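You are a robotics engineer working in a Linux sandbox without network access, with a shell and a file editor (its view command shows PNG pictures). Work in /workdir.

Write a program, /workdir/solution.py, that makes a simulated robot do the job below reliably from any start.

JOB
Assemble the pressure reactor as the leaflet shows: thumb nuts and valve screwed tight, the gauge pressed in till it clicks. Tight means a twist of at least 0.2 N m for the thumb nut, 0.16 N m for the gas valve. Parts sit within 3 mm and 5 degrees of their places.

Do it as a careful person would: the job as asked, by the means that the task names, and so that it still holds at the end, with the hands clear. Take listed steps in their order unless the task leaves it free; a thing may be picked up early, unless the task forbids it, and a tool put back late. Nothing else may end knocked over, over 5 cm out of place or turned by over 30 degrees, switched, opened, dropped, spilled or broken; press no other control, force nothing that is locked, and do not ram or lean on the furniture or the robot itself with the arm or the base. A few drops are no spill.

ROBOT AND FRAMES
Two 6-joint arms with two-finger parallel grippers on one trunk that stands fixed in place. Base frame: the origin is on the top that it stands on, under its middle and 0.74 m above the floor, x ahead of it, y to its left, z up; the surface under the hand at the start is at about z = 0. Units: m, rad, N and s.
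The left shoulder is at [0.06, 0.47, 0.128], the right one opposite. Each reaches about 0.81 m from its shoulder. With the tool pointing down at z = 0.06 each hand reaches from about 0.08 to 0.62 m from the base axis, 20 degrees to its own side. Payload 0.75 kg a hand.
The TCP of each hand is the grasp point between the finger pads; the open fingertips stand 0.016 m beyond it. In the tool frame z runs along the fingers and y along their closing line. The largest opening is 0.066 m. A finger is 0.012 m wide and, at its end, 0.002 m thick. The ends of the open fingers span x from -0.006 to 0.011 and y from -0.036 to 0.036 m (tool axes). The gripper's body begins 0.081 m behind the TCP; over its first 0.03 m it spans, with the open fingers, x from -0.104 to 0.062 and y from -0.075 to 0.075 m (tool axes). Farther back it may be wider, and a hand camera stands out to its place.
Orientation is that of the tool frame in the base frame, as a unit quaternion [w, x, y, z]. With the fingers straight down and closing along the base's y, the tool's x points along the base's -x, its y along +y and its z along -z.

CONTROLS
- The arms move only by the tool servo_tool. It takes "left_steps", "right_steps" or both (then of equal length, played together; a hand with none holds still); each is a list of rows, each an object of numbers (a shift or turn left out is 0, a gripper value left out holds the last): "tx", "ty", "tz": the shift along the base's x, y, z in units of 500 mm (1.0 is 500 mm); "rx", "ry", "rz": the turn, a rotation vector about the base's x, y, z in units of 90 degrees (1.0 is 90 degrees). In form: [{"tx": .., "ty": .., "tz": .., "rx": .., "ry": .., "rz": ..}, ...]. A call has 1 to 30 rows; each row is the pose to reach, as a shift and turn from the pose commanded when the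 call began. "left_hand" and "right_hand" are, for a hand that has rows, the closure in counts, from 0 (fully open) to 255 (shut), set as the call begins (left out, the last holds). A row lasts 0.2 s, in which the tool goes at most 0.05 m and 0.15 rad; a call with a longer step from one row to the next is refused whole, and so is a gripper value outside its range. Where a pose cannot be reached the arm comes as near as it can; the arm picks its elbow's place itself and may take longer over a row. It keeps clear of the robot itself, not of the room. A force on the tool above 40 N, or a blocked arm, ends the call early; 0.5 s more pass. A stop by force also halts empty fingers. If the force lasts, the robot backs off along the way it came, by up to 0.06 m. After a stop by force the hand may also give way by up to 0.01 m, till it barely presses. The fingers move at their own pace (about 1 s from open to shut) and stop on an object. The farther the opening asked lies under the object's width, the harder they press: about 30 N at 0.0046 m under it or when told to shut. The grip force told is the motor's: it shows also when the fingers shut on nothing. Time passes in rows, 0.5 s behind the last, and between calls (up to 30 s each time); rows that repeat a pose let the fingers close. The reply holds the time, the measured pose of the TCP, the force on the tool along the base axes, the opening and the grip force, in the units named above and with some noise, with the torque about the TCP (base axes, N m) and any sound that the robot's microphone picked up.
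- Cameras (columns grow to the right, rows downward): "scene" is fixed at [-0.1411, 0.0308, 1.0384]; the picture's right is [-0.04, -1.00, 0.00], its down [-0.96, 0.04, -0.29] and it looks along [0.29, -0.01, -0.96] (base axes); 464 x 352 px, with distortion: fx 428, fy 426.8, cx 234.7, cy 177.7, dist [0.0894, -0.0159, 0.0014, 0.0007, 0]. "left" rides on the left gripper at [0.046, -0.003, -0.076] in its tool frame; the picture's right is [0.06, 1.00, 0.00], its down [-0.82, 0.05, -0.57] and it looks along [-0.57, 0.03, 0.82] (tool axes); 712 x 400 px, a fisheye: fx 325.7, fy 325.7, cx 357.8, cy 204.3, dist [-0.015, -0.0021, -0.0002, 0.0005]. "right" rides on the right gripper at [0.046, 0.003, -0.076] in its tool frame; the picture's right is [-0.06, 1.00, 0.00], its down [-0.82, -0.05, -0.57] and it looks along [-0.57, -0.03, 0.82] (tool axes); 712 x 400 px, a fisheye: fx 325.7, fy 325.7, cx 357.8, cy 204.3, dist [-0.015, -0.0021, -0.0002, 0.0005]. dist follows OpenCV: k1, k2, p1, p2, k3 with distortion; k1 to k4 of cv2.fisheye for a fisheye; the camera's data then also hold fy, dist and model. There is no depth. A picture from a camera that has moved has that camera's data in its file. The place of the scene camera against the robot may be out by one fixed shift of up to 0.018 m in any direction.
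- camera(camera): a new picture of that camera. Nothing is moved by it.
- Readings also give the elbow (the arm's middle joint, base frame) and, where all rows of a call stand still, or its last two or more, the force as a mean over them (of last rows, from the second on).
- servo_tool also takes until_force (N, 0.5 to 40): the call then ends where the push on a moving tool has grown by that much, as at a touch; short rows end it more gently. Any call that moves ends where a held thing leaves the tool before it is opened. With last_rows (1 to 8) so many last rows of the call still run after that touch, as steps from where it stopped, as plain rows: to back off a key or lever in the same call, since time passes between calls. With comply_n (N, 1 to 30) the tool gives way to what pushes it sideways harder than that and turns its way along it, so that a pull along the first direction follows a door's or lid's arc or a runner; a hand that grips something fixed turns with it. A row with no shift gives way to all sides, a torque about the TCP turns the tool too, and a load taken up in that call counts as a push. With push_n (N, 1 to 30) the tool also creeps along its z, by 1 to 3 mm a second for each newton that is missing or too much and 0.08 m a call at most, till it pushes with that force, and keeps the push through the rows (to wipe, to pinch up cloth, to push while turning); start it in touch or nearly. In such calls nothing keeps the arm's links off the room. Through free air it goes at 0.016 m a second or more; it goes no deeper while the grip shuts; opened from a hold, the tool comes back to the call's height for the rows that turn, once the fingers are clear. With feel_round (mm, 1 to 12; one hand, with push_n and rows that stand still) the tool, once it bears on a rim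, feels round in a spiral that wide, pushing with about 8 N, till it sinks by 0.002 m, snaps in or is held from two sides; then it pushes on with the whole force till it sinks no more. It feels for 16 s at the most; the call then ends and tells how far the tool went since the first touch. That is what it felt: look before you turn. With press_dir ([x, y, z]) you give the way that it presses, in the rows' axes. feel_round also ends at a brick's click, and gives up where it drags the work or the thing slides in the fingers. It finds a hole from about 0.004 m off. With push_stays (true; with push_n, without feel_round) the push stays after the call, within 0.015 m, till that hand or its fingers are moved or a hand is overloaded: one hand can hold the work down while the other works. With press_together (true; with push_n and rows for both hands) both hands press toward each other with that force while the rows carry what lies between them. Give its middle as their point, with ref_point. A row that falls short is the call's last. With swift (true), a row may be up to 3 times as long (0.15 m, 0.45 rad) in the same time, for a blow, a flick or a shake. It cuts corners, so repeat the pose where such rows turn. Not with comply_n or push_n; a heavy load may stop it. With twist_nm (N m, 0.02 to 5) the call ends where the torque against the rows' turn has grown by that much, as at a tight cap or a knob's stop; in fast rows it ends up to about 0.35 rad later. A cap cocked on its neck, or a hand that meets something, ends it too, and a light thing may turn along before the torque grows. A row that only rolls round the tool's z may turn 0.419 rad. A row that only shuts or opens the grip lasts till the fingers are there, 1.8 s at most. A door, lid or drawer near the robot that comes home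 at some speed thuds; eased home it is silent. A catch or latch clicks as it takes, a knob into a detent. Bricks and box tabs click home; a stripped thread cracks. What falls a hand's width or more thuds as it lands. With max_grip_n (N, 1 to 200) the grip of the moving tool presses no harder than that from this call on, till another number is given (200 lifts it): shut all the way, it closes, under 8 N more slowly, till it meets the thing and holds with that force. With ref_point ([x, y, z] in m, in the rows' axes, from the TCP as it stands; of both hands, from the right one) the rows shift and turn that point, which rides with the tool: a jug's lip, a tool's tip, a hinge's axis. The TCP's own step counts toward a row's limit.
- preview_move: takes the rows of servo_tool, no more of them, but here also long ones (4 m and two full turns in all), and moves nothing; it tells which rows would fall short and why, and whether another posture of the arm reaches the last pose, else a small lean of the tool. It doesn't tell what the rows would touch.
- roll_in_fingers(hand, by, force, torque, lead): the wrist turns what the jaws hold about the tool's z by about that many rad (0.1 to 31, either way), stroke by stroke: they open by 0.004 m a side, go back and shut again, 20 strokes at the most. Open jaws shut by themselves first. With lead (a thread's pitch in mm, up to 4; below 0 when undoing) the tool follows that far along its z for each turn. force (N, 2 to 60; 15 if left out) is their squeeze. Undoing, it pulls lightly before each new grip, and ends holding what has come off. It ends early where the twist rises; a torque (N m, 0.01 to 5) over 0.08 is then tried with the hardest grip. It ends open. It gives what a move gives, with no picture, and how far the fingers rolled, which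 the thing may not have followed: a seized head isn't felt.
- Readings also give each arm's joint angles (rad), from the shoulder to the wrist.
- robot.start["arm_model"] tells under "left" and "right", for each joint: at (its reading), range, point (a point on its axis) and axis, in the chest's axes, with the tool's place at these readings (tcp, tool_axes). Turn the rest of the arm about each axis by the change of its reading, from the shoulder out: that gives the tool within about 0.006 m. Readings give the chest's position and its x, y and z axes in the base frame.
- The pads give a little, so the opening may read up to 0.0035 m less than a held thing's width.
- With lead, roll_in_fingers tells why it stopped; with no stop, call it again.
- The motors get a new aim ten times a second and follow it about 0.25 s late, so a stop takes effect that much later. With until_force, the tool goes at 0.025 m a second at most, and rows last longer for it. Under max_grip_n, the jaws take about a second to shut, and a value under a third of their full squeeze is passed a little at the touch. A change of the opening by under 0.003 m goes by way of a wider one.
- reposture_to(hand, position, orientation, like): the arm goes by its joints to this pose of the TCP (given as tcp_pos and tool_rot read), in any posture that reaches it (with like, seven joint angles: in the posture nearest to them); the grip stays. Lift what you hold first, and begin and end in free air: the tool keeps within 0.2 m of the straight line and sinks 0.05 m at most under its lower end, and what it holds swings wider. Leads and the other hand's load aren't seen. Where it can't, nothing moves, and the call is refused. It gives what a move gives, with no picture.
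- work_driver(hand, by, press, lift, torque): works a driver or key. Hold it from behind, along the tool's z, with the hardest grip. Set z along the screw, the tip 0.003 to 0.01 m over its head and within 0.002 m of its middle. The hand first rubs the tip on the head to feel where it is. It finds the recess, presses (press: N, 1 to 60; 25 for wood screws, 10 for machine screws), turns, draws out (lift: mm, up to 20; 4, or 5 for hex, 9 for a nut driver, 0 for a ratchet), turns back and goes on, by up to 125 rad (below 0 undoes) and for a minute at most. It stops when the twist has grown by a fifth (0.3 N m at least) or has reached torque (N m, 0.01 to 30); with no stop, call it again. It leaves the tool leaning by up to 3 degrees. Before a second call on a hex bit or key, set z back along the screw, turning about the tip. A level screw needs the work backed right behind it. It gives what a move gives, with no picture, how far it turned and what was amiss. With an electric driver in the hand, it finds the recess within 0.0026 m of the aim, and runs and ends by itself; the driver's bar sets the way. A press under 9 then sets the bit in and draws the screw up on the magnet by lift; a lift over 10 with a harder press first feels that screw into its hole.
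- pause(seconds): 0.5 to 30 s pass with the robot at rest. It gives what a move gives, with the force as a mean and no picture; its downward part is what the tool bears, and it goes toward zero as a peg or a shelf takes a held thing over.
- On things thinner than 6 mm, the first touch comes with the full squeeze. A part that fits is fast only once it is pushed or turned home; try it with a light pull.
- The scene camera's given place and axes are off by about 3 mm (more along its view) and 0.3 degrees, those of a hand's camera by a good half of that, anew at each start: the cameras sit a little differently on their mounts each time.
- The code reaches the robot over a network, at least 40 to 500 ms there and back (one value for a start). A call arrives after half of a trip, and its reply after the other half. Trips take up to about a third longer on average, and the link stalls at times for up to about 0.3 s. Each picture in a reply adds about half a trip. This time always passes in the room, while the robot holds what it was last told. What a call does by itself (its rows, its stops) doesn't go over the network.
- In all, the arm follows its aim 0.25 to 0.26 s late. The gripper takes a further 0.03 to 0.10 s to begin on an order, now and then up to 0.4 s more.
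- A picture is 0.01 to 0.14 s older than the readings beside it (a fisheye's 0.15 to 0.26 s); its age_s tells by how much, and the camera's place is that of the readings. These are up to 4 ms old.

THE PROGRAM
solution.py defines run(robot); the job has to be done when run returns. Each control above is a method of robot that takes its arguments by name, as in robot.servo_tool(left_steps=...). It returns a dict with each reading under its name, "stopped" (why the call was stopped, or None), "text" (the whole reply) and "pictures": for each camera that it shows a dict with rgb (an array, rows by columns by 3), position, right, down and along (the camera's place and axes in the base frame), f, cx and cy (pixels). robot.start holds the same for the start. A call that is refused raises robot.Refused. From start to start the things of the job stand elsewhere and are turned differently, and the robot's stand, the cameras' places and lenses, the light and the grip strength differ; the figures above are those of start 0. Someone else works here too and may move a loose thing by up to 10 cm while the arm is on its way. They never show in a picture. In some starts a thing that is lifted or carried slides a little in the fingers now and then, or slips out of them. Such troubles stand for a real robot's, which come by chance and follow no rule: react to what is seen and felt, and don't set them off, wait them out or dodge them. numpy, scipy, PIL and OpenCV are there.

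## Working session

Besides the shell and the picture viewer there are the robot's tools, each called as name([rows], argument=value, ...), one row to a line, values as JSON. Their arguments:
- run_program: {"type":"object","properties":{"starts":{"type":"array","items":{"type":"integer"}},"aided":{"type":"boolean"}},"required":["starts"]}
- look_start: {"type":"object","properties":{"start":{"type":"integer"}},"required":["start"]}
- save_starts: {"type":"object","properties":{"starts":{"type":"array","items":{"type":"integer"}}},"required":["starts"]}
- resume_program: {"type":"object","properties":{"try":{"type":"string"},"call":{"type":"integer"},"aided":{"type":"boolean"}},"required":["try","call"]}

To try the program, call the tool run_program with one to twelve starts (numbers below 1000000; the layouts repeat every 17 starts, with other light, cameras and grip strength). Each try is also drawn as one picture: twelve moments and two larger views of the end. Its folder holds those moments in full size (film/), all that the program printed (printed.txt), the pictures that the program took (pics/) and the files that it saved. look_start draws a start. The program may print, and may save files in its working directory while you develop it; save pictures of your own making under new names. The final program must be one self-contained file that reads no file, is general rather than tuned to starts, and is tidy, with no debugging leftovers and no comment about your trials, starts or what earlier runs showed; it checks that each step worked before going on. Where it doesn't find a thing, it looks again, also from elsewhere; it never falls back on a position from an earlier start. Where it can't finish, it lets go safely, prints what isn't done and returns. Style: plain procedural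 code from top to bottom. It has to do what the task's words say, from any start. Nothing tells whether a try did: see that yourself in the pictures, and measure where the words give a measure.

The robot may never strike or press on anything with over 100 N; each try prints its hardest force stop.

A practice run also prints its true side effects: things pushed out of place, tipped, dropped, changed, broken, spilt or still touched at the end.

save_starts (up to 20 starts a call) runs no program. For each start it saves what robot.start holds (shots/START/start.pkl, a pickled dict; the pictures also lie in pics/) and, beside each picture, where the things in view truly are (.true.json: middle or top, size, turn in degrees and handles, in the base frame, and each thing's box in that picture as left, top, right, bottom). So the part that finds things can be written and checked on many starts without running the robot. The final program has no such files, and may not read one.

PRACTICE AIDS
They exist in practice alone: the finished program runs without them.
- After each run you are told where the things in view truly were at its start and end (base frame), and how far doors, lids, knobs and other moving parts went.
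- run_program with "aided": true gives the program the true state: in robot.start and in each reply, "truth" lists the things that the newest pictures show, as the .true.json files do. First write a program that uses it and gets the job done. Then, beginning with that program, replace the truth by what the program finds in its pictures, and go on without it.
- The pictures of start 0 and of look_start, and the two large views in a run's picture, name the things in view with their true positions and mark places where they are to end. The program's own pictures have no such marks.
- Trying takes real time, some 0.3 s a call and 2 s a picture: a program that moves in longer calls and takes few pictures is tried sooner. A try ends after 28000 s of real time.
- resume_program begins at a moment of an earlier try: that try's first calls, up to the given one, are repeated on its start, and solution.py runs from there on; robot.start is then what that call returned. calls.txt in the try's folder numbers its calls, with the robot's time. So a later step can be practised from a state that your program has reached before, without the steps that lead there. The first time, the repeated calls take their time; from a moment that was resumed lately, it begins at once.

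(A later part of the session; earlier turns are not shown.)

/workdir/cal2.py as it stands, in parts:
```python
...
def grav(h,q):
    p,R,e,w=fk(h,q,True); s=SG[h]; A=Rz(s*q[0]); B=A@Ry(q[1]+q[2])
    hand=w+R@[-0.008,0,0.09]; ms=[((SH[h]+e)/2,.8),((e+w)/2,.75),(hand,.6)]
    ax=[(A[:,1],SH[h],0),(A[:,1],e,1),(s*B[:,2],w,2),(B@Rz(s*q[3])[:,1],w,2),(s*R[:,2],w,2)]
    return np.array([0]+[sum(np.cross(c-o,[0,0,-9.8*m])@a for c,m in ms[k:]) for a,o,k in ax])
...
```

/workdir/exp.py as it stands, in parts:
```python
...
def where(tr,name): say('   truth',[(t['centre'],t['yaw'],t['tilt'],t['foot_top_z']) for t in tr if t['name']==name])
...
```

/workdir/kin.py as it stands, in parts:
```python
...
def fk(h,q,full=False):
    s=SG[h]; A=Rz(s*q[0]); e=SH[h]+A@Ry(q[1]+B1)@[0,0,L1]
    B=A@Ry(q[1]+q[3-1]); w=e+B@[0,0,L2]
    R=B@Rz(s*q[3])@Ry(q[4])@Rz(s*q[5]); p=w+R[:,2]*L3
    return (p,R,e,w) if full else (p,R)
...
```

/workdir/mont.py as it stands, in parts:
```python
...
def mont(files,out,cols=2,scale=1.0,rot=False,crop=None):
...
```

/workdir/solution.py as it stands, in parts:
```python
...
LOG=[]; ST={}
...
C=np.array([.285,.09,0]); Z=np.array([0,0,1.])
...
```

View /workdir/tmp/m.png

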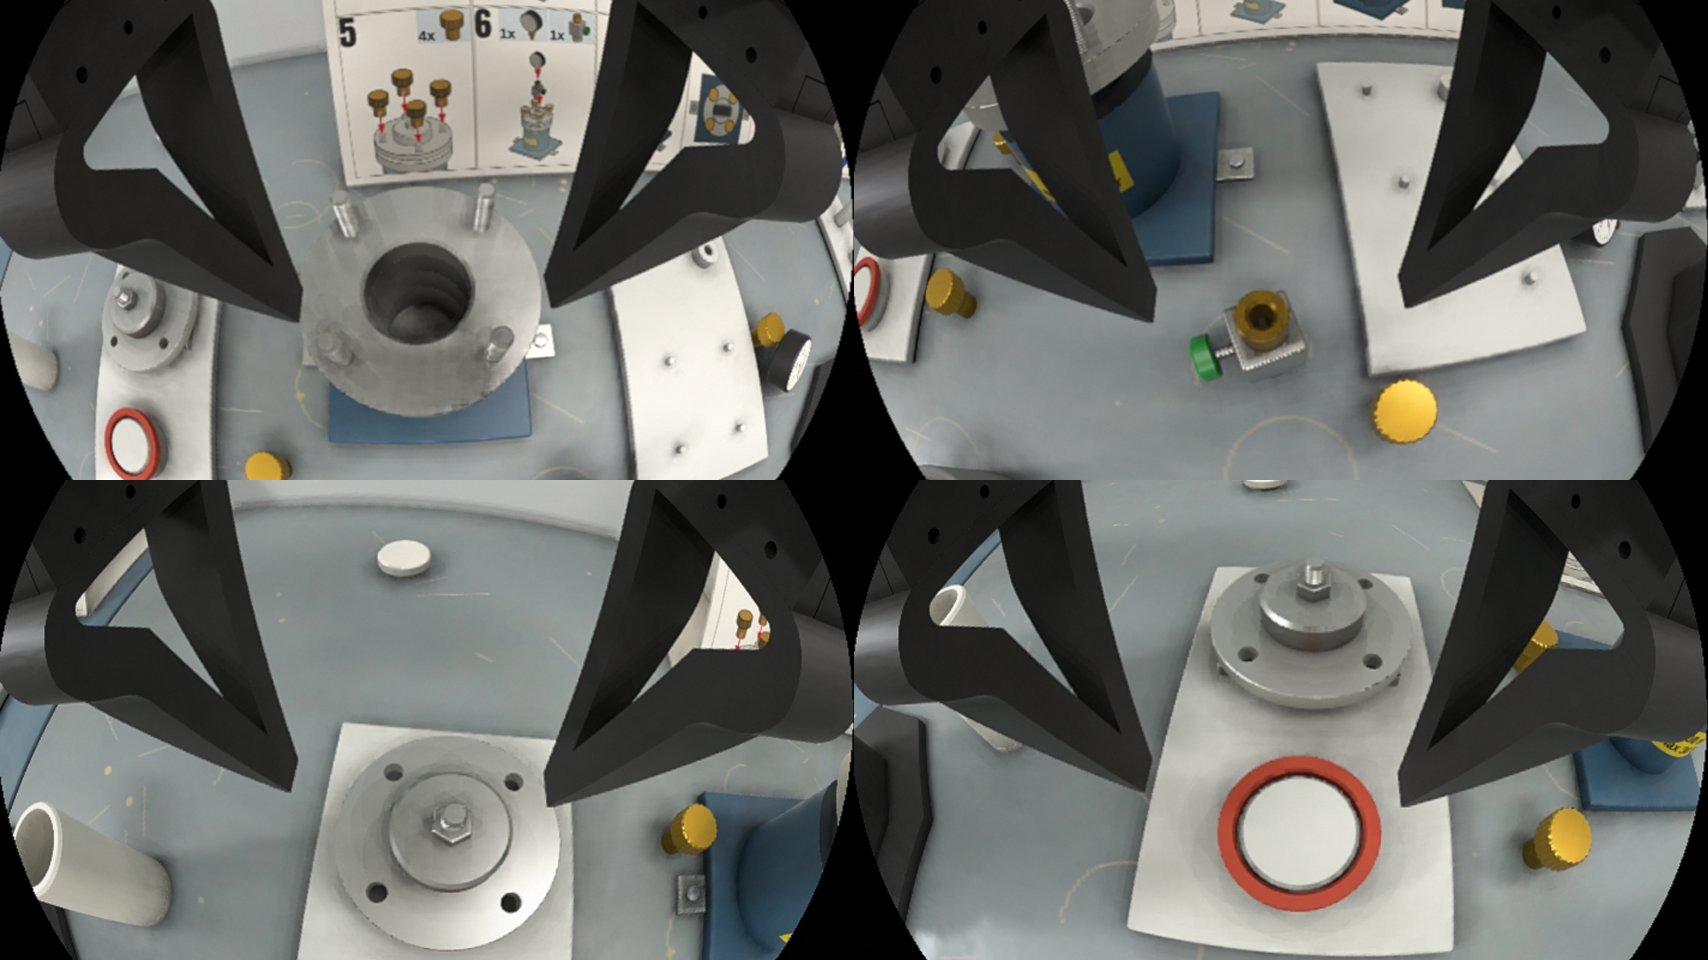

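View /workdir/runs/007_start4/film.png

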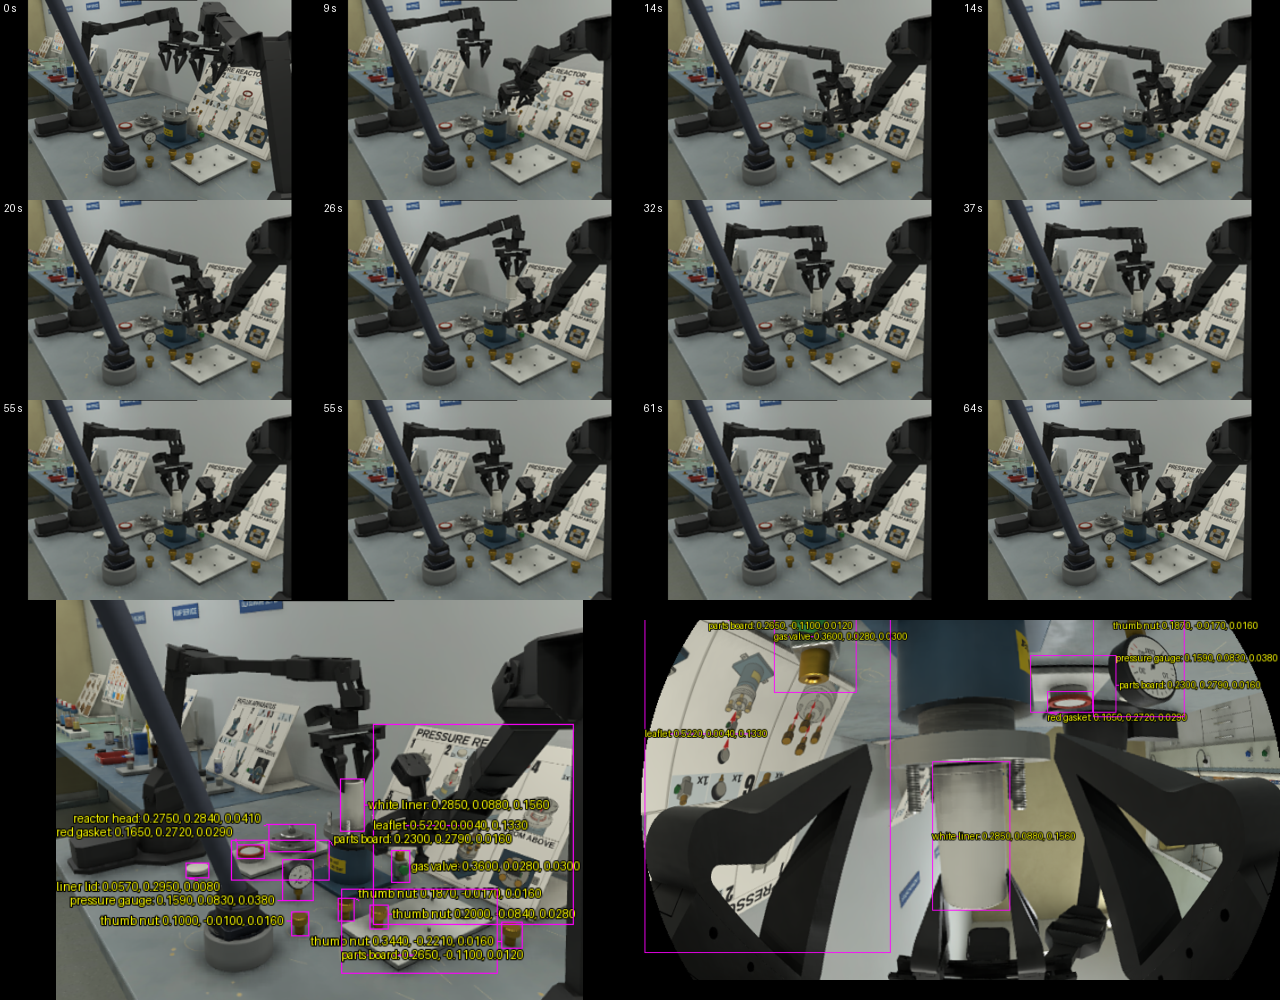

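```bash
mkdir -p /workdir/src; cd /workdir/src; cat > a_geom.py <<'E'
import cv2
import numpy as np
from scipy.spatial.transform import Rotation

cv2.setNumThreads(1)

MM = 0.001
DEG = np.pi / 180
X, Y, Z = np.eye(3)
HANDS = ("left", "right")


# ---------------------------------------------------------------- geometry

def pose(R=np.eye(3), p=(0, 0, 0)):
    R, p = np.asarray(R), np.asarray(p)
    T = np.zeros(np.broadcast_shapes(R.shape[:-2], p.shape[:-1]) + (4, 4))
    T[..., :3, :3], T[..., :3, 3], T[..., 3, 3] = R, p, 1
    return T


def shift(*p):
    return pose(p=np.hstack(p))


def turn(axis, angle):
    """Pose (or stack of poses) turned about the x, y or z axis (0, 1, 2)."""
    i, j = (axis + 1) % 3, (axis + 2) % 3
    T = np.zeros(np.shape(angle) + (4, 4))
    T[..., 3, 3] = T[..., axis, axis] = 1
    T[..., i, i] = T[..., j, j] = np.cos(angle)
    T[..., j, i] = np.sin(angle)
    T[..., i, j] = -T[..., j, i]
    return T


def inverse(T):
    R = np.swapaxes(T[..., :3, :3], -1, -2)
    return pose(R, -(R @ T[..., :3, 3:])[..., 0])


def apply(T, points):
    return points @ np.swapaxes(T[..., :3, :3], -1, -2) + T[..., None, :3, 3]


def norm(v):
    return np.sqrt((np.asarray(v) ** 2).sum(-1))


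def unit(v):
    return v / (norm(v)[..., None] + 1e-12)


def wrap(angle, period=2 * np.pi):
    return (angle + period / 2) % period - period / 2


def rotvec(T):
    return Rotation.from_matrix(T[..., :3, :3]).as_rotvec()


def twist(x):
    """Pose from a rotation vector followed by a shift."""
    return pose(cv2.Rodrigues(np.array(x[:3], float))[0], x[3:])


def difference(A, B):
    """Turn and shift, in base axes, that take pose B to pose A."""
    return np.concatenate([rotvec(A @ inverse(B)), A[..., :3, 3] - B[..., :3, 3]], -1)


def tilt(T):
    return np.arccos(np.clip(T[..., 2, 2], -1, 1))


def yaw(T):
    return np.arctan2(T[..., 1, 0] - T[..., 0, 1], T[..., 0, 0] + T[..., 1, 1])


# ---------------------------------------------------------------- the arms

SHOULDER = {"left": np.array([0.06, 0.47, 0.128]), "right": np.array([0.06, -0.47, 0.128])}
SIGN = {"left": -1, "right": 1}
UPPER_ARM, UPPER_BEND, FOREARM, WRIST_TO_TCP = 0.30594, 0.1974, 0.3, 0.1997
LOW = np.array([-3.054, -1.815, 0.035, -3.054, -1.8326, -3.054])
HIGH = np.array([3.054, 1.2217, 3.1067, 3.054, 2.199, 3.054])
DOWN = turn(1, np.pi)


def links(h, q):
    """Frames at the shoulder, the elbow, the wrist (before and after its roll) and the TCP."""
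    s = SIGN[h]
    waist = shift(SHOULDER[h]) @ turn(2, s * q[..., 0])
    elbow = waist @ turn(1, q[..., 1] + UPPER_BEND) @ shift(UPPER_ARM * Z) @ turn(1, q[..., 2] - UPPER_BEND)
    wrist = elbow @ shift(FOREARM * Z) @ turn(2, s * q[..., 3])
    tool = wrist @ turn(1, q[..., 4]) @ turn(2, s * q[..., 5]) @ shift(WRIST_TO_TCP * Z)
    return waist, elbow, wrist, tool


def forward(h, q):
    return links(h, q)[3]


def joint_axes(h, q):
    """Direction of each joint's axis, and a point on it."""
    waist, elbow, wrist, tool = links(h, q)
    s = SIGN[h]
    axes = [s * waist[..., :3, 2], waist[..., :3, 1], elbow[..., :3, 1],
            s * wrist[..., :3, 2], wrist[..., :3, 1], s * tool[..., :3, 2]]
    points = [F[..., :3, 3] for F in (waist, waist, elbow, wrist, wrist, tool)]
    return np.stack(axes, -2), np.stack(points, -2)


def jacobian(h, q, point):
    """Turn (three rows) and shift of a point on the tool (three rows) for each joint."""
    axes, points = joint_axes(h, q)
    return np.swapaxes(np.concatenate([axes, np.cross(axes, point[..., None, :] - points)], -1), -1, -2)


def solve_arm(h, T):
    """Joint angles for tool poses, with the elbow up; NaN out of reach."""
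    s = SIGN[h]
    w = T[..., :3, 3] - T[..., :3, 2] * WRIST_TO_TCP - SHOULDER[h]
    azimuth = np.arctan2(w[..., 1], w[..., 0])
    c = (norm(w) ** 2 - UPPER_ARM ** 2 - FOREARM ** 2) / (2 * UPPER_ARM * FOREARM)
    bend = np.arccos(np.where(np.abs(c) < 1, c, np.nan))
    lean = np.arctan2(norm(w[..., :2]), w[..., 2]) - np.arctan2(FOREARM * np.sin(bend), UPPER_ARM + FOREARM * c)
    M = turn(1, -lean - bend) @ turn(2, -azimuth) @ T
    return np.stack([s * azimuth, lean - UPPER_BEND, bend + UPPER_BEND, s * np.arctan2(M[..., 1, 2], M[..., 0, 2]),
                     tilt(M), s * np.arctan2(M[..., 2, 1], -M[..., 2, 0])], -1)


def weight_torque(h, q):
    """Torque of the arm's own weight about each joint; the links bend under it."""
    axes, points = joint_axes(h, q)
    hand = 0.55 * points[..., 3, :] + 0.45 * points[..., 5, :]
    torque = 0
    for mass, centre, joints in ((0.8, points[..., 1:3, :].mean(-2), 2), (0.75, points[..., 2:4, :].mean(-2), 3), (0.6, hand, 5)):
        torque = torque + (np.cross(centre[..., None, :] - points, -9.8 * mass * Z) * axes).sum(-1) * (np.arange(6) < joints)
    return torque
E
cd ..; cat > tmp/t.py <<'E'
exec(open('src/a_geom.py').read())
import kin,cal2,pickle
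q=np.array([.8,.1,1.3,.2,1.7,.5])
for h in HANDS:
    p,R=kin.fk(h,q); print(abs(forward(h,q)-pose(R,p)).max(), solve_arm(h,forward(h,q))-q, weight_torque(h,q).round(3), cal2.grav(h,q).round(3))
    J=jacobian(h,q,p); print(abs(J-np.array([difference(forward(h,q+1e-6*e),forward(h,q))*1e6 for e in np.eye(6)]).T).max())
P=pickle.load(open('tmp/sh4.pkl','rb')); print(type(P))
P=P if isinstance(P,dict) else P[0]
print({k:round(v*(1/DEG if k.startswith('a_') else 1e3),2) for k,v in P.items()})
L=pickle.load(open('runs/005_start4/log.pkl','rb')); print({k:v for k,v in L[3]['pic'].items() if k!='rgb'}); print(L[3]['r'])
E
python3 tmp/t.py
```

```text
1.1102230246251565e-16 [ 0. -0.  0.  0. -0.  0.] [ 0.     4.383  2.845 -0.103  0.023  0.   ] [ 0.     4.425  2.887 -0.082  0.064  0.009]
1.5460272062561842e-07
1.1102230246251565e-16 [ 0. -0.  0.  0. -0.  0.] [ 0.     4.383  2.845 -0.103  0.023  0.   ] [ 0.     4.425  2.887 -0.082  0.064  0.009]
1.5460272062561842e-07
<class 'tuple'>Traceback (most recent call last):
  File "/workdir/tmp/t.py", line 9, in <module>
    print({k:round(v*(1/DEG if k.startswith('a_') else 1e3),2) for k,v in P.items()})
                                                                          ^^^^^^^
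AttributeError: 'list' object has no attribute 'items'
```

```bash
cd /workdir; cat > tmp/t.py <<'E'
exec(open('src/a_geom.py').read())
import pickle
P=pickle.load(open('tmp/sh4.pkl','rb')); print([type(p) for p in P])
P=[p for p in P if isinstance(p,dict)][0]
print({k:round(float(v*(1/DEG if k.startswith('a_') else 1e3)),2) for k,v in P.items()})
L=pickle.load(open('runs/005_start4/log.pkl','rb')); print({k:v for k,v in L[3]['pic'].items() if k not in('rgb','mask')}); print(L[3]['r'])
E
python3 tmp/t.py; cat runs/005_start4/log.txt | head -50; cat shots/4/pics/*scene.true.json | python3 -c "
import json,sys
for t in json.load(sys.stdin)['things']: print(t['name'],t['centre'],t['yaw'],t['tilt'])"
```

```text
[<class 'list'>, <class 'dict'>]
{'a_left0': 0.15, 'a_left1': 0.21, 'a_left2': -2.99, 'a_left3': -1.04, 'a_left4': -0.11, 'a_left5': -2.29, 'a_leftc0': -0.01, 'leftc0': -0.2, 'a_leftc1': 0.11, 'leftc1': 1.71, 'a_leftc2': 0.08, 'leftc2': 1.18, 'a_leftg1': 0.05, 'a_leftg2': 0.98, 'a_leftg3': -0.02, 'a_leftg4': -0.1, 'a_right0': 0.03, 'a_right1': 0.5, 'a_right2': -0.51, 'a_right3': -0.32, 'a_right4': 0.44, 'a_right5': 3.09, 'a_rightc0': -0.04, 'rightc0': -0.82, 'a_rightc1': 0.1, 'rightc1': 0.32, 'a_rightc2': 0.07, 'rightc2': 0.39, 'a_rightg1': -0.02, 'a_rightg2': -0.04, 'a_rightg3': 0.61, 'a_rightg4': 0.11, 'x': 286.88, 'y': 90.55, 'a_y': 0.1, 'pw': 130.07, 'pz': 8.08, 'br': 43.9, 'bz': 79.45, 'nr': 30.88, 'fr': 51.87, 'f0': 97.24, 'f1': 110.27, 'ir': 22.49, 'sd': 28.87, 'sr': 3.0, 'sz': 137.94, 'hx': 276.31, 'hy': 284.88, 'a_h': -84.06, 'hr': 51.94, 'h0': 18.87, 'h1': 27.2, 'kr': 24.01, 'k1': 42.81, 'hd': 29.11, 'hh': 4.28, 'tr': 2.64, 't1': 56.73, 'gx': 166.42, 'gy': 273.39, 'gr': 28.96, 'gi': 20.56, 'g0': 24.99, 'g1': 29.79, 'b1x': 267.11, 'b1y': -110.03, 'a_b1': -89.84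, 'b2x': 231.34, 'b2y': 280.18, 'a_b2': -83.96, 'bw': 129.17, 'bl': 219.45, 'bt': 9.97, 'b0': 9.1, 'Lx': 381.24, 'Ly': 97.75, 'Lr': 21.99, 'Li': 17.88, 'Lh': 89.23}
{'position': array([0.3871, 0.0538, 0.1788]), 'right': array([-0.9914, -0.1307,  0.0056]), 'down': array([-0.1059,  0.8258,  0.5539]), 'along': array([-0.0771,  0.5486, -0.8325]), 'f': 325.7, 'cx': 357.8, 'cy': 204.3, 'fy': 325.7, 'dist': array([-0.015 , -0.0021, -0.0002,  0.0005]), 'model': 'fisheye', 'age_s': 0.205}
{'stopped': None, 'time': 21.5, 'left_tcp_pos': [0.3815, 0.0976, 0.1013], 'left_tool_rot': [0.011, 0.731, -0.682, 0.009], 'left_contact_force': [11.7, -9.4, 3.2], 'left_wrist_torque': [-0.02, 0.4, 0.73], 'left_opening': 0.0631, 'left_grip_force': 0.1, 'left_joint angles': [0.85, 0.492, 0.0, 1.29, 0.021, 1.339, 2.485], 'left_elbow': [0.1868, 0.3231, 0.3644], 'right_tcp_pos': [0.279, -0.0109, 0.1191], 'right_tool_rot': [0.38, -0.598, 0.624, 0.329], 'right_contact_force': [1.2, 1.7, -0.6], 'right_wrist_torque': [-0.03, 0.01, 0.03], 'right_opening': 0.066, 'right_grip_force': 0.0, 'right_joint angles': [0.953, 0.208, 0.0, 2.056, 1.789, 0.463, -2.145], 'right_elbow': [0.1272, -0.3736, 0.4082], "left joints allow a turn about the tool's z of": [5.411, -0.524], 'chest position': [-0.0001, -0.0002, 0.128], 'chest axes': [[1.0, 0.0, 0.0], [0.0, 1.0, 0.0], [0.0, 0.0, 1.0]], 'truth': [{'name': 'white liner', 'centre': [0.379, 0.097, 0.046], 'size': [0.044, 0.044, 0.091], 'yaw': -11.0, 'tilt': 0, 'foot_top_z': [0.0, 0.091]}, {'name': 'liner lid', 'centre': [0.057, 0.295, 0.008], 'size': [0.044, 0.044, 0.015], 'yaw': 80.0, 'tilt': 0, 'foot_top_z': [0.0, 0.015]}, {'name': 'red gasket', 'centre': [0.165, 0.272, 0.029], 'size': [0.058, 0.057, 0.006], 'yaw': -84.0, 'tilt': 0, 'foot_top_z': [0.026, 0.032]}, {'name':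 'reactor head', 'centre': [0.275, 0.284, 0.041], 'size': [0.104, 0.104, 0.042], 'yaw': -84.0, 'tilt': 0, 'foot_top_z': [0.02, 0.062]}, {'name': 'thumb nut', 'centre': [0.187, -0.017, 0.016], 'size': [0.026, 0.026, 0.031], 'yaw': -78.0, 'tilt': 0, 'foot_top_z': [0.0, 0.031]}, {'name': 'thumb nut', 'centre': [0.1, -0.01, 0.016], 'size': [0.026, 0.026, 0.031], 'yaw': 83.0, 'tilt': 0, 'foot_top_z': [0.0, 0.031]}, {'name': 'thumb nut', 'centre': [0.344, -0.221, 0.016], 'size': [0.026, 0.026, 0.031], 'yaw': -156.0, 'tilt': 0, 'foot_top_z': [0.0, 0.031]}, {'name': 'thumb nut', 'centre': [0.2, -0.084, 0.028], 'size': [0.026, 0.026, 0.031], 'yaw': -131.0, 'tilt': 0, 'foot_top_z': [0.012, 0.043]}, {'name': 'gas valve', 'centre': [0.36, 0.028, 0.03], 'size': [0.042, 0.026, 0.06], 'yaw': -113.0, 'tilt': 0, 'foot_top_z': [0.0, 0.06]}, {'name': 'pressure gauge', 'centre': [0.159, 0.083, 0.038], 'size': [0.05, 0.022, 0.075], 'yaw': -10.0, 'tilt': 0, 'foot_top_z': [0.0, 0.075]}, {'name': 'parts board', 'centre': [0.265, -0.11, 0.012], 'size': [0.13, 0.22, 0.024], 'yaw': -90.0, 'tilt': 0, 'foot_top_z': [0.0, 0.025]}, {'name': 'leaflet', 'centre': [0.522, 0.004, 0.133], 'size': [0.42, 0.193, 0.265], 'yaw': -90.0, 'tilt': 0, 'foot_top_z': [0.0, 0.265]}, {'name': 'parts board', 'centre': [0.23, 0.279, 0.016], 'size': [0.13, 0.22, 0.031], 'yaw': -84.0, 'tilt': 0, 'foot_top_z': [0.0, 0.031]}]}
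1 goto right [ 0.2  -0.25  0.28] [1.9 4.1 6.8] [-0.2  0.3 -0.2] [1.3, 2.9, 2.1] 0.066 1.9
2 goto left [0.3  0.25 0.28] [ 2.  -3.8 -0.6] [ 2.1  0.4 -0.6] [3.8, -2.7, 2.8] 0.066 5.0
3 goto right [0.2778 0.0077 0.1706] [-3.2 -7.2 -3.5] [-0.   1.4  0.5] [-1.6, -3.0, 0.8] 0.066 8.9
5 goto right [ 0.2762 -0.0101  0.1299] [ 0.5  4.4 -7.6] [0.  0.2 0.6] [1.8, 1.8, -1.0] 0.066 11.5
7 goto left [0.379 0.097 0.2  ] [-2.7  9.6  4.9] [ 0.2 -0.4  0.2] [-3.6, 4.7, -2.3] 0.066 13.4
11 goto left [0.379 0.097 0.12 ] [-1.   1.3 -5.2] [0.7 0.8 0.1] [-1.2, 0.8, -2.3] 0.066 17.6
16 goto left [0.379 0.097 0.094] [ 2.2 -0.7  5.7] [-0.8 -0.7  1.1] [11.7, -9.4, 3.2] 0.0631 21.5
18 grip left 255 0.0431 18.2 [2.6, -1.3, 7.0] 23.3 []
20 line left [0.   0.   0.16] [0.373  0.1006 0.2474] [-1.7  1.2 -7.6] [ 0.8  0.7 -0.2] [-4.9, 6.2, -4.8] 0.0431 26.6 []
   truth [([0.373, 0.098, 0.198], -12.0, 1, [0.153, 0.244])]
24 goto left [0.285 0.09  0.235] [-1.1  0.6 -0.9] [ 0.1 -0.1  0.1] [0.8, 1.1, -3.5] 0.0427 30.0
30 goto left [0.285 0.09  0.212] [-0.   0.7  2.2] [-0.  -0.1 -0. ] [-1.8, 3.5, -2.9] 0.0427 34.9
   truth [([0.286, 0.088, 0.165], -10.0, 1, [0.119, 0.211])]
33 line left [ 0.     0.    -0.006] [0.2863 0.0876 0.2131] [ 1.3 -3.1  4.9] [-0.9 -0.4 -0. ] [1.0, -2.3, 0.5] 0.0427 36.4 []
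34 line left [ 0.     0.    -0.006] [0.2869 0.0871 0.2069] [ 0.7 -0.5 -0.2] [-0.2 -0.   0.1] [1.6, -2.5, 8.0] 0.0427 37.3 []
35 line left [ 0.     0.    -0.006] [0.287  0.0876 0.2065] [0.1 0.5 5.6] [-0.6 -0.3 -0. ] [2.2, -2.4, 12.1] 0.0426 38.2 []
36 line left [ 0.     0.    -0.006] [0.2871 0.0871 0.2058] [ 0.1 -0.5  5.3] [-0.6 -0.5 -0. ] [1.7, -1.4, 14.6] 0.0426 39.1 []
   truth [([0.288, 0.084, 0.157], -12.0, 2, [0.111, 0.204])]
STOP stopped in row 2 (left hand): the force on the tool changed by as much as was asked; the commanded pose now lies on the row's line, as far along as the tool got
38 line left [ 0.    0.   -0.06] [0.2857 0.0896 0.2016] [-1.5  2.4 55.8] [-0.6 -0.2 -0.3] [-3.6, 4.4, -3.2] 0.0424 41.0 ["stopped in row 2 (left hand): the force on the tool changed by as much as was asked; the commanded pose now lies on the row's line, as far along as the tool got"]
   truth [([0.286, 0.086, 0.158], -13.0, 3, [0.111, 0.205])]
41 grip left 0 0.0656 0.0 [-2.1, 2.7, -1.5] 42.8 []
42 line left [0.   0.   0.06] [0.2859 0.0897 0.2651] [0.1 0.7 3.1] [-0.6 -0.2  0.3] [-2.6, 4.3, -2.7] 0.0656 44.3 []
   truth [([0.285, 0.118, 0.134], -10.0, 83, [0.106, 0.163])]
45 goto left [0.2  0.25 0.2 ] [ 1.  -4.7  2.1] [0.6 1.3 0.2] [1.5, -2.8, 1.4] 0.0656 48.0
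46 goto left [0.057 0.295 0.1  ] [1.7 3.1 6.8] [-0.  -0.3  0.2] [0.3, -2.6, 1.0] 0.0656 49.7
49 goto left [0.057 0.295 0.05 ] [ 0.6  3.2 -3.2] [ 0.6 -0.2 -0.1] [-0.9, 2.4, -1.5] 0.0656 52.6
54 goto left [0.057 0.295 0.024] [-0.1  1.3 -2. ] [0.3 0.1 0.2] [0.1, -1.3, -0.1] 0.0656 56.6
56 grip left 255 0.0427 18.1 [0.0, 0.3, 1.8] 58.4 []
57 line left [0.   0.   0.16] [0.0573 0.2968 0.1764] [ 0.8  0.2 -5.4] [ 1.  -0.3  0.1] [-0.8, -0.8, -2.9] 0.0427 61.4 []
59 goto left [0.285 0.09  0.2  ] [ 1.2 -2.5  2. ] [-0.7  0.8 -0.2] [-1.6, 3.6, -2.4] 0.0427 64.0
   truth [([0.286, 0.087, 0.189], 81.0, 2, [0.18, 0.197])]
STOP stopped in row 1 (left hand): the force on the tool passed its limit at 40 N (the readings are from after the stop); the commanded pose is now the measured one
65 goto left [0.285 0.09  0.16 ] [ 2.4 -0.6 12.2] [-1.4 -1.1 -0.2] [-0.1, 2.0, 17.6] 0.0429 69.3
   truth [([0.287, 0.09, 0.161], 81.0, 4, [0.152, 0.17])]
white liner [0.379, 0.097, 0.046] -11.0 0
liner lid [0.057, 0.295, 0.008] 80.0 0
red gasket [0.165, 0.272, 0.029] -84.0 0
reactor head [0.275, 0.284, 0.041] -84.0 0
thumb nut [0.187, -0.017, 0.016] -78.0 0
thumb nut [0.1, -0.01, 0.016] 83.0 0
thumb nut [0.344, -0.221, 0.016] -156.0 0
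thumb nut [0.2, -0.084, 0.028] -131.0 0
gas valve [0.36, 0.028, 0.03] -113.0 0
pressure gauge [0.159, 0.083, 0.038] -10.0 0
parts board [0.265, -0.11, 0.012] -90.0 0
parts board [0.23, 0.279, 0.016] -84.0 0
leaflet [0.522, 0.004, 0.133] -90.0 0
yellow sample tube [0.257, -0.415, 0.101] -90.0 0
green sample tube [0.309, -0.415, 0.101] -90.0 0
red sample tube [0.361, -0.415, 0.101] -90.0 0
```

```bash
cd /workdir; cat > tmp/e1.py <<'E'
import pickle
def readq(r,h):
    q=np.delete(np.array(r[h+'_joint angles']),2); w,x,y,z=r[h+'_tool_rot']
    T=pose(Rotation.from_quat([x,y,z,w]).as_matrix(),r[h+'_tcp_pos'])
    W=np.r_[[1/.0006]*3,[1/.0001]*3]; F=forward(h,q); J=jacobian(h,q,F[:3,3])
    return q+np.linalg.lstsq(np.vstack([J*W[:,None],np.eye(6)/.0003]),np.r_[difference(T,F)*W,np.zeros(6)],rcond=None)[0]
def rows(h,c0,cs):
    T0=forward(h,c0)
    return [dict(zip(['rx','ry','rz','tx','ty','tz'],map(float,difference(forward(h,c),T0)/np.r_[[np.pi/2]*3,[.5]*3]))) for c in cs]
FR=np.array([.2,1.1,.5,.25,.3,.2])*DEG
def run(robot):
    r=robot.start; rng=np.random.default_rng(int(abs(r['left_tcp_pos'][1])*1e4)); C={h:readq(r,h) for h in HANDS}; LOG=[]
    def go(new,n=1,hold=0):
        nonlocal r
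        r=robot.servo_tool(**{h+'_steps':rows(h,C[h],[C[h]+(new[h]-C[h])*min(1,(k+1)/n) for k in range(n+hold)]) for h in HANDS}); C.update(new); log('go')
    def log(t): LOG.append(dict(tag=t,c=dict(C),q={h:readq(r,h) for h in HANDS},r={k:v for k,v in r.items() if k!='pictures'}))
    log('start')
    for T in ({'left':shift(.3,.16,.25)@DOWN,'right':shift(.25,-.16,.28)@turn(2,-1.)@DOWN},{'left':shift(.2,.3,.2)@turn(2,1.)@DOWN,'right':shift(.25,-.03,.22)@DOWN}):
        home={h:solve_arm(h,T[h]) for h in HANDS}; go(home,12,2)
        r=robot.pause(seconds=1); log('pause'); S={h:np.zeros(6) for h in HANDS}
        for i in range(60):
            new={}
            for h in HANDS:
                q=readq(r,h); s=np.where(rng.random(6)<.35,-S[h],S[h]); s=np.where((abs(q-home[h])>1*DEG)|(s==0),np.sign(home[h]-q),s)
                new[h]=C[h]+(s-S[h])*FR*.8+s*rng.choice([0,.03,.06,.12,.25,.5],6)*DEG; S[h]=s
            go(new,1,i%2*2)
            if i%4==0: r=robot.pause(seconds=1.5); log('pause')
    pickle.dump(LOG,open('log.pkl','wb'))
E
cat src/a_geom.py tmp/e1.py > solution.py
```

```text
(no output)
```

run_program(starts=[4,0,9], aided=true)

```text
start 4: the program ran to its end; ended at 211 s after 154 calls; force stops 0; side effects: none; picture: runs/008_start4/film.png
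truly, at the start (base frame, m): white liner middle [0.379, 0.097, 0.046], turned -11.0 degrees; liner lid middle [0.057, 0.295, 0.008], turned 80.0 degrees; red gasket middle [0.165, 0.272, 0.029], turned -84.0 degrees; reactor head middle [0.275, 0.284, 0.041], turned -84.0 degrees; thumb nut middle [0.187, -0.017, 0.016], turned -78.0 degrees; thumb nut middle [0.1, -0.01, 0.016], turned 83.0 degrees; thumb nut middle [0.344, -0.221, 0.016], turned -156.0 degrees; thumb nut middle [0.2, -0.084, 0.028], turned -131.0 degrees; gas valve middle [0.36, 0.028, 0.03], turned -113.0 degrees; pressure gauge middle [0.159, 0.083, 0.038], turned -10.0 degrees; parts board middle [0.265, -0.11, 0.012], turned -90.0 degrees; parts board middle [0.23, 0.279, 0.016], turned -84.0 degrees; leaflet middle [0.522, 0.004, 0.133], turned -90.0 degrees; yellow sample tube middle [0.257, -0.415, 0.101], turned -90.0 degrees; green sample tube middle [0.309, -0.415, 0.101], turned -90.0 degrees; red sample tube middle [0.361, -0.415, 0.101], turned -90.0 degrees
truly, at the end (base frame, m): white liner middle [0.379, 0.097, 0.046], turned -11.0 degrees; liner lid middle [0.057, 0.295, 0.008], turned 80.0 degrees; red gasket middle [0.165, 0.272, 0.029], turned -84.0 degrees; reactor head middle [0.275, 0.284, 0.041], turned -84.0 degrees; thumb nut middle [0.187, -0.017, 0.016], turned -78.0 degrees; thumb nut middle [0.1, -0.01, 0.016], turned 83.0 degrees; thumb nut middle [0.344, -0.221, 0.016], turned -156.0 degrees; thumb nut middle [0.2, -0.084, 0.028], turned -131.0 degrees; gas valve middle [0.36, 0.028, 0.03], turned -113.0 degrees; pressure gauge middle [0.159, 0.083, 0.038], turned -10.0 degrees; parts board middle [0.23, 0.279, 0.016], turned -84.0 degrees; parts board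 middle [0.265, -0.11, 0.012], turned -90.0 degrees; leaflet middle [0.522, 0.004, 0.133], turned -90.0 degrees; yellow sample tube middle [0.257, -0.415, 0.101], turned -90.0 degrees; green sample tube middle [0.309, -0.415, 0.101], turned -90.0 degrees; red sample tube middle [0.361, -0.415, 0.101], turned -90.0 degrees

start 0: the program ran to its end; ended at 195 s after 154 calls; force stops 0; side effects: none; picture: runs/008_start0/film.png
truly, at the start (base frame, m): white liner middle [0.181, 0.331, 0.046], turned 105.0 degrees; liner lid middle [0.477, 0.231, 0.008], turned 62.0 degrees; red gasket middle [0.142, 0.156, 0.029], turned -86.0 degrees; reactor head middle [0.252, 0.164, 0.041], turned -86.0 degrees; thumb nut middle [0.086, -0.203, 0.016], turned -143.0 degrees; thumb nut middle [0.208, -0.339, 0.016], turned -116.0 degrees; thumb nut middle [0.147, 0.04, 0.016], turned 89.0 degrees; thumb nut middle [0.268, 0.029, 0.016], turned 34.0 degrees; gas valve middle [0.119, -0.143, 0.03], turned 107.0 degrees; pressure gauge middle [0.177, -0.368, 0.019], turned -23.0 degrees; leaflet middle [0.475, -0.202, 0.133], turned -88.0 degrees; parts board middle [0.207, 0.16, 0.016], turned -86.0 degrees; parts board middle [0.215, -0.26, 0.012], turned -90.0 degrees
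truly, at the end (base frame, m): white liner middle [0.181, 0.331, 0.046], turned 105.0 degrees; liner lid middle [0.477, 0.231, 0.008], turned 62.0 degrees; red gasket middle [0.142, 0.156, 0.029], turned -86.0 degrees; reactor head middle [0.252, 0.164, 0.041], turned -86.0 degrees; thumb nut middle [0.086, -0.203, 0.016], turned -143.0 degrees; thumb nut middle [0.208, -0.339, 0.016], turned -116.0 degrees; thumb nut middle [0.147, 0.04, 0.016], turned 89.0 degrees; thumb nut middle [0.268, 0.029, 0.016], turned 34.0 degrees; gas valve middle [0.119, -0.143, 0.03], turned 107.0 degrees; pressure gauge middle [0.177, -0.368, 0.019], turned -23.0 degrees; parts board middle [0.207, 0.16, 0.016], turned -86.0 degrees; leaflet middle [0.475, -0.202, 0.133], turned -88.0 degrees; parts board middle [0.215, -0.26, 0.012], turned -90.0 degrees; glassware holder middle [0.23, 0.7, 0.02], turned -90.0 degrees

start 9: the program ran to its end; ended at 207 s after 154 calls; force stops 0; side effects: none; picture: runs/008_start9/film.png
truly, at the start (base frame, m): white liner middle [0.479, 0.374, 0.046], turned -167.0 degrees; liner lid middle [0.067, 0.311, 0.008], turned 95.0 degrees; red gasket middle [0.156, 0.133, 0.029], turned -79.0 degrees; reactor head middle [0.264, 0.154, 0.041], turned -79.0 degrees; thumb nut middle [0.043, -0.164, 0.016], turned -116.0 degrees; thumb nut middle [0.409, -0.16, 0.016], turned -78.0 degrees; thumb nut middle [0.309, -0.228, 0.013], turned -84.0 degrees; thumb nut middle [0.108, -0.169, 0.028], turned 75.0 degrees; gas valve middle [0.021, -0.249, 0.013], turned 103.0 degrees; pressure gauge middle [0.228, -0.315, 0.038], turned 10.0 degrees; parts board middle [0.22, 0.146, 0.016], turned -79.0 degrees; parts board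 middle [0.175, -0.194, 0.012], turned -84.0 degrees; leaflet middle [0.534, -0.09, 0.133], turned -90.0 degrees; green sample tube middle [0.309, -0.515, 0.101], turned -90.0 degrees; yellow sample tube middle [0.257, -0.515, 0.101], turned -90.0 degrees; red sample tube middle [0.361, -0.515, 0.101], turned -90.0 degrees
truly, at the end (base frame, m): white liner middle [0.479, 0.374, 0.046], turned -167.0 degrees; liner lid middle [0.067, 0.311, 0.008], turned 95.0 degrees; red gasket middle [0.156, 0.133, 0.029], turned -79.0 degrees; reactor head middle [0.264, 0.154, 0.041], turned -79.0 degrees; thumb nut middle [0.043, -0.164, 0.016], turned -116.0 degrees; thumb nut middle [0.409, -0.16, 0.016], turned -78.0 degrees; thumb nut middle [0.309, -0.228, 0.013], turned -84.0 degrees; thumb nut middle [0.108, -0.169, 0.028], turned 75.0 degrees; gas valve middle [0.021, -0.249, 0.013], turned 103.0 degrees; pressure gauge middle [0.228, -0.315, 0.038], turned 10.0 degrees; parts board middle [0.22, 0.146, 0.016], turned -79.0 degrees; parts board middle [0.175, -0.194, 0.012], turned -84.0 degrees; leaflet middle [0.534, -0.09, 0.133], turned -90.0 degrees
```

```bash
cd /workdir; cat > tmp/t.py <<'E'
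exec(open('src/a_geom.py').read())
import pickle,mont
np.set_printoptions(linewidth=200,suppress=True,precision=2)
ims=[]
for st in [4,0,9]:
  L=pickle.load(open(f'runs/008_start{st}/log.pkl','rb'))
  for h in HANDS:
    c=np.array([e['c'][h] for e in L])/DEG; q=np.array([e['q'][h] for e in L])/DEG
    tau=np.array([jacobian(h,e['q'][h],np.array(e['r'][h+'_tcp_pos'])).T@np.r_[e['r'][h+'_wrist_torque'],e['r'][h+'_contact_force']] for e in L])
    lag=c-q; n=len(L)//2
    o=[]
    for j in range(6):
        A=np.c_[lag[1:,j],np.arange(1,len(L))<=n,np.arange(1,len(L))>n]; x=np.linalg.lstsq(A,tau[1:,j],rcond=None)[0]; o.append('%.2f(%.2f,%.2f) %.2f'%(x[0],x[1]/x[0],x[2]/x[0],np.std(A@x-tau[1:,j])/abs(x[0])))
    print(st,h,' | '.join(o))
    if st in(4,0):
      for j in range(6):
        im=np.full((260,300,3),255,np.uint8); I=np.arange(2,n+1); s=50 if j==1 else 80
        P=np.c_[150+(c[I,j]-c[I,j].mean())*s,130-(q[I,j]-q[I,j].mean())*s].astype(np.int32); cv2.polylines(im,[P],False,(200,200,200))
        for i,p in zip(I,P): cv2.circle(im,tuple(map(int,p)),2,(0,0,255) if L[i]['tag']=='pause' else (255,0,0),-1)
        cv2.putText(im,f'{st}{h}{j}',(5,15),0,.5,0); ims.append(im)
mont.mont(ims,'tmp/m.png',6,1)
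E
python3 tmp/t.py
```

```text
4 left -0.09(0.25,0.64) 1.97 | -0.17(-0.09,-0.63) 2.06 | -1.67(0.20,-0.50) 0.34 | -0.18(0.03,-1.04) 0.68 | -0.01(6.81,8.65) 42.50 | -0.03(0.07,0.63) 0.72
4 right -0.17(0.72,0.33) 1.21 | -0.16(-0.31,-0.91) 2.87 | -1.03(-0.75,0.91) 0.69 | -0.05(-1.00,0.30) 1.76 | 0.11(-0.34,-0.65) 5.67 | -0.02(0.25,0.19) 1.21
0 left -0.17(-0.15,0.82) 0.92 | -0.28(-0.54,-0.52) 1.17 | -1.61(0.45,-0.26) 0.28 | -0.06(-0.28,-1.10) 1.95 | -0.08(0.85,1.68) 5.05 | -0.01(0.59,0.95) 2.66
0 right -0.40(0.38,-0.01) 0.51 | -0.25(0.16,-0.41) 1.89 | -0.92(-0.86,0.46) 0.79 | -0.09(-1.14,-0.07) 1.24 | 0.13(0.69,-0.83) 4.08 | -0.03(0.32,-0.22) 0.81
9 left -0.29(-0.18,0.67) 0.51 | -0.27(-0.35,-0.90) 1.29 | -1.86(0.05,-0.61) 0.20 | -0.06(0.06,-1.20) 1.74 | -0.30(0.57,1.35) 1.43 | 0.00(1.41,-0.06) 10.10
9 right -0.30(0.58,0.12) 0.75 | -0.24(0.58,-0.21) 2.14 | -1.73(-0.54,0.88) 0.35 | -0.16(-1.12,-0.44) 0.67 | -0.28(1.34,-0.20) 2.10 | -0.04(0.38,0.10) 0.56
```

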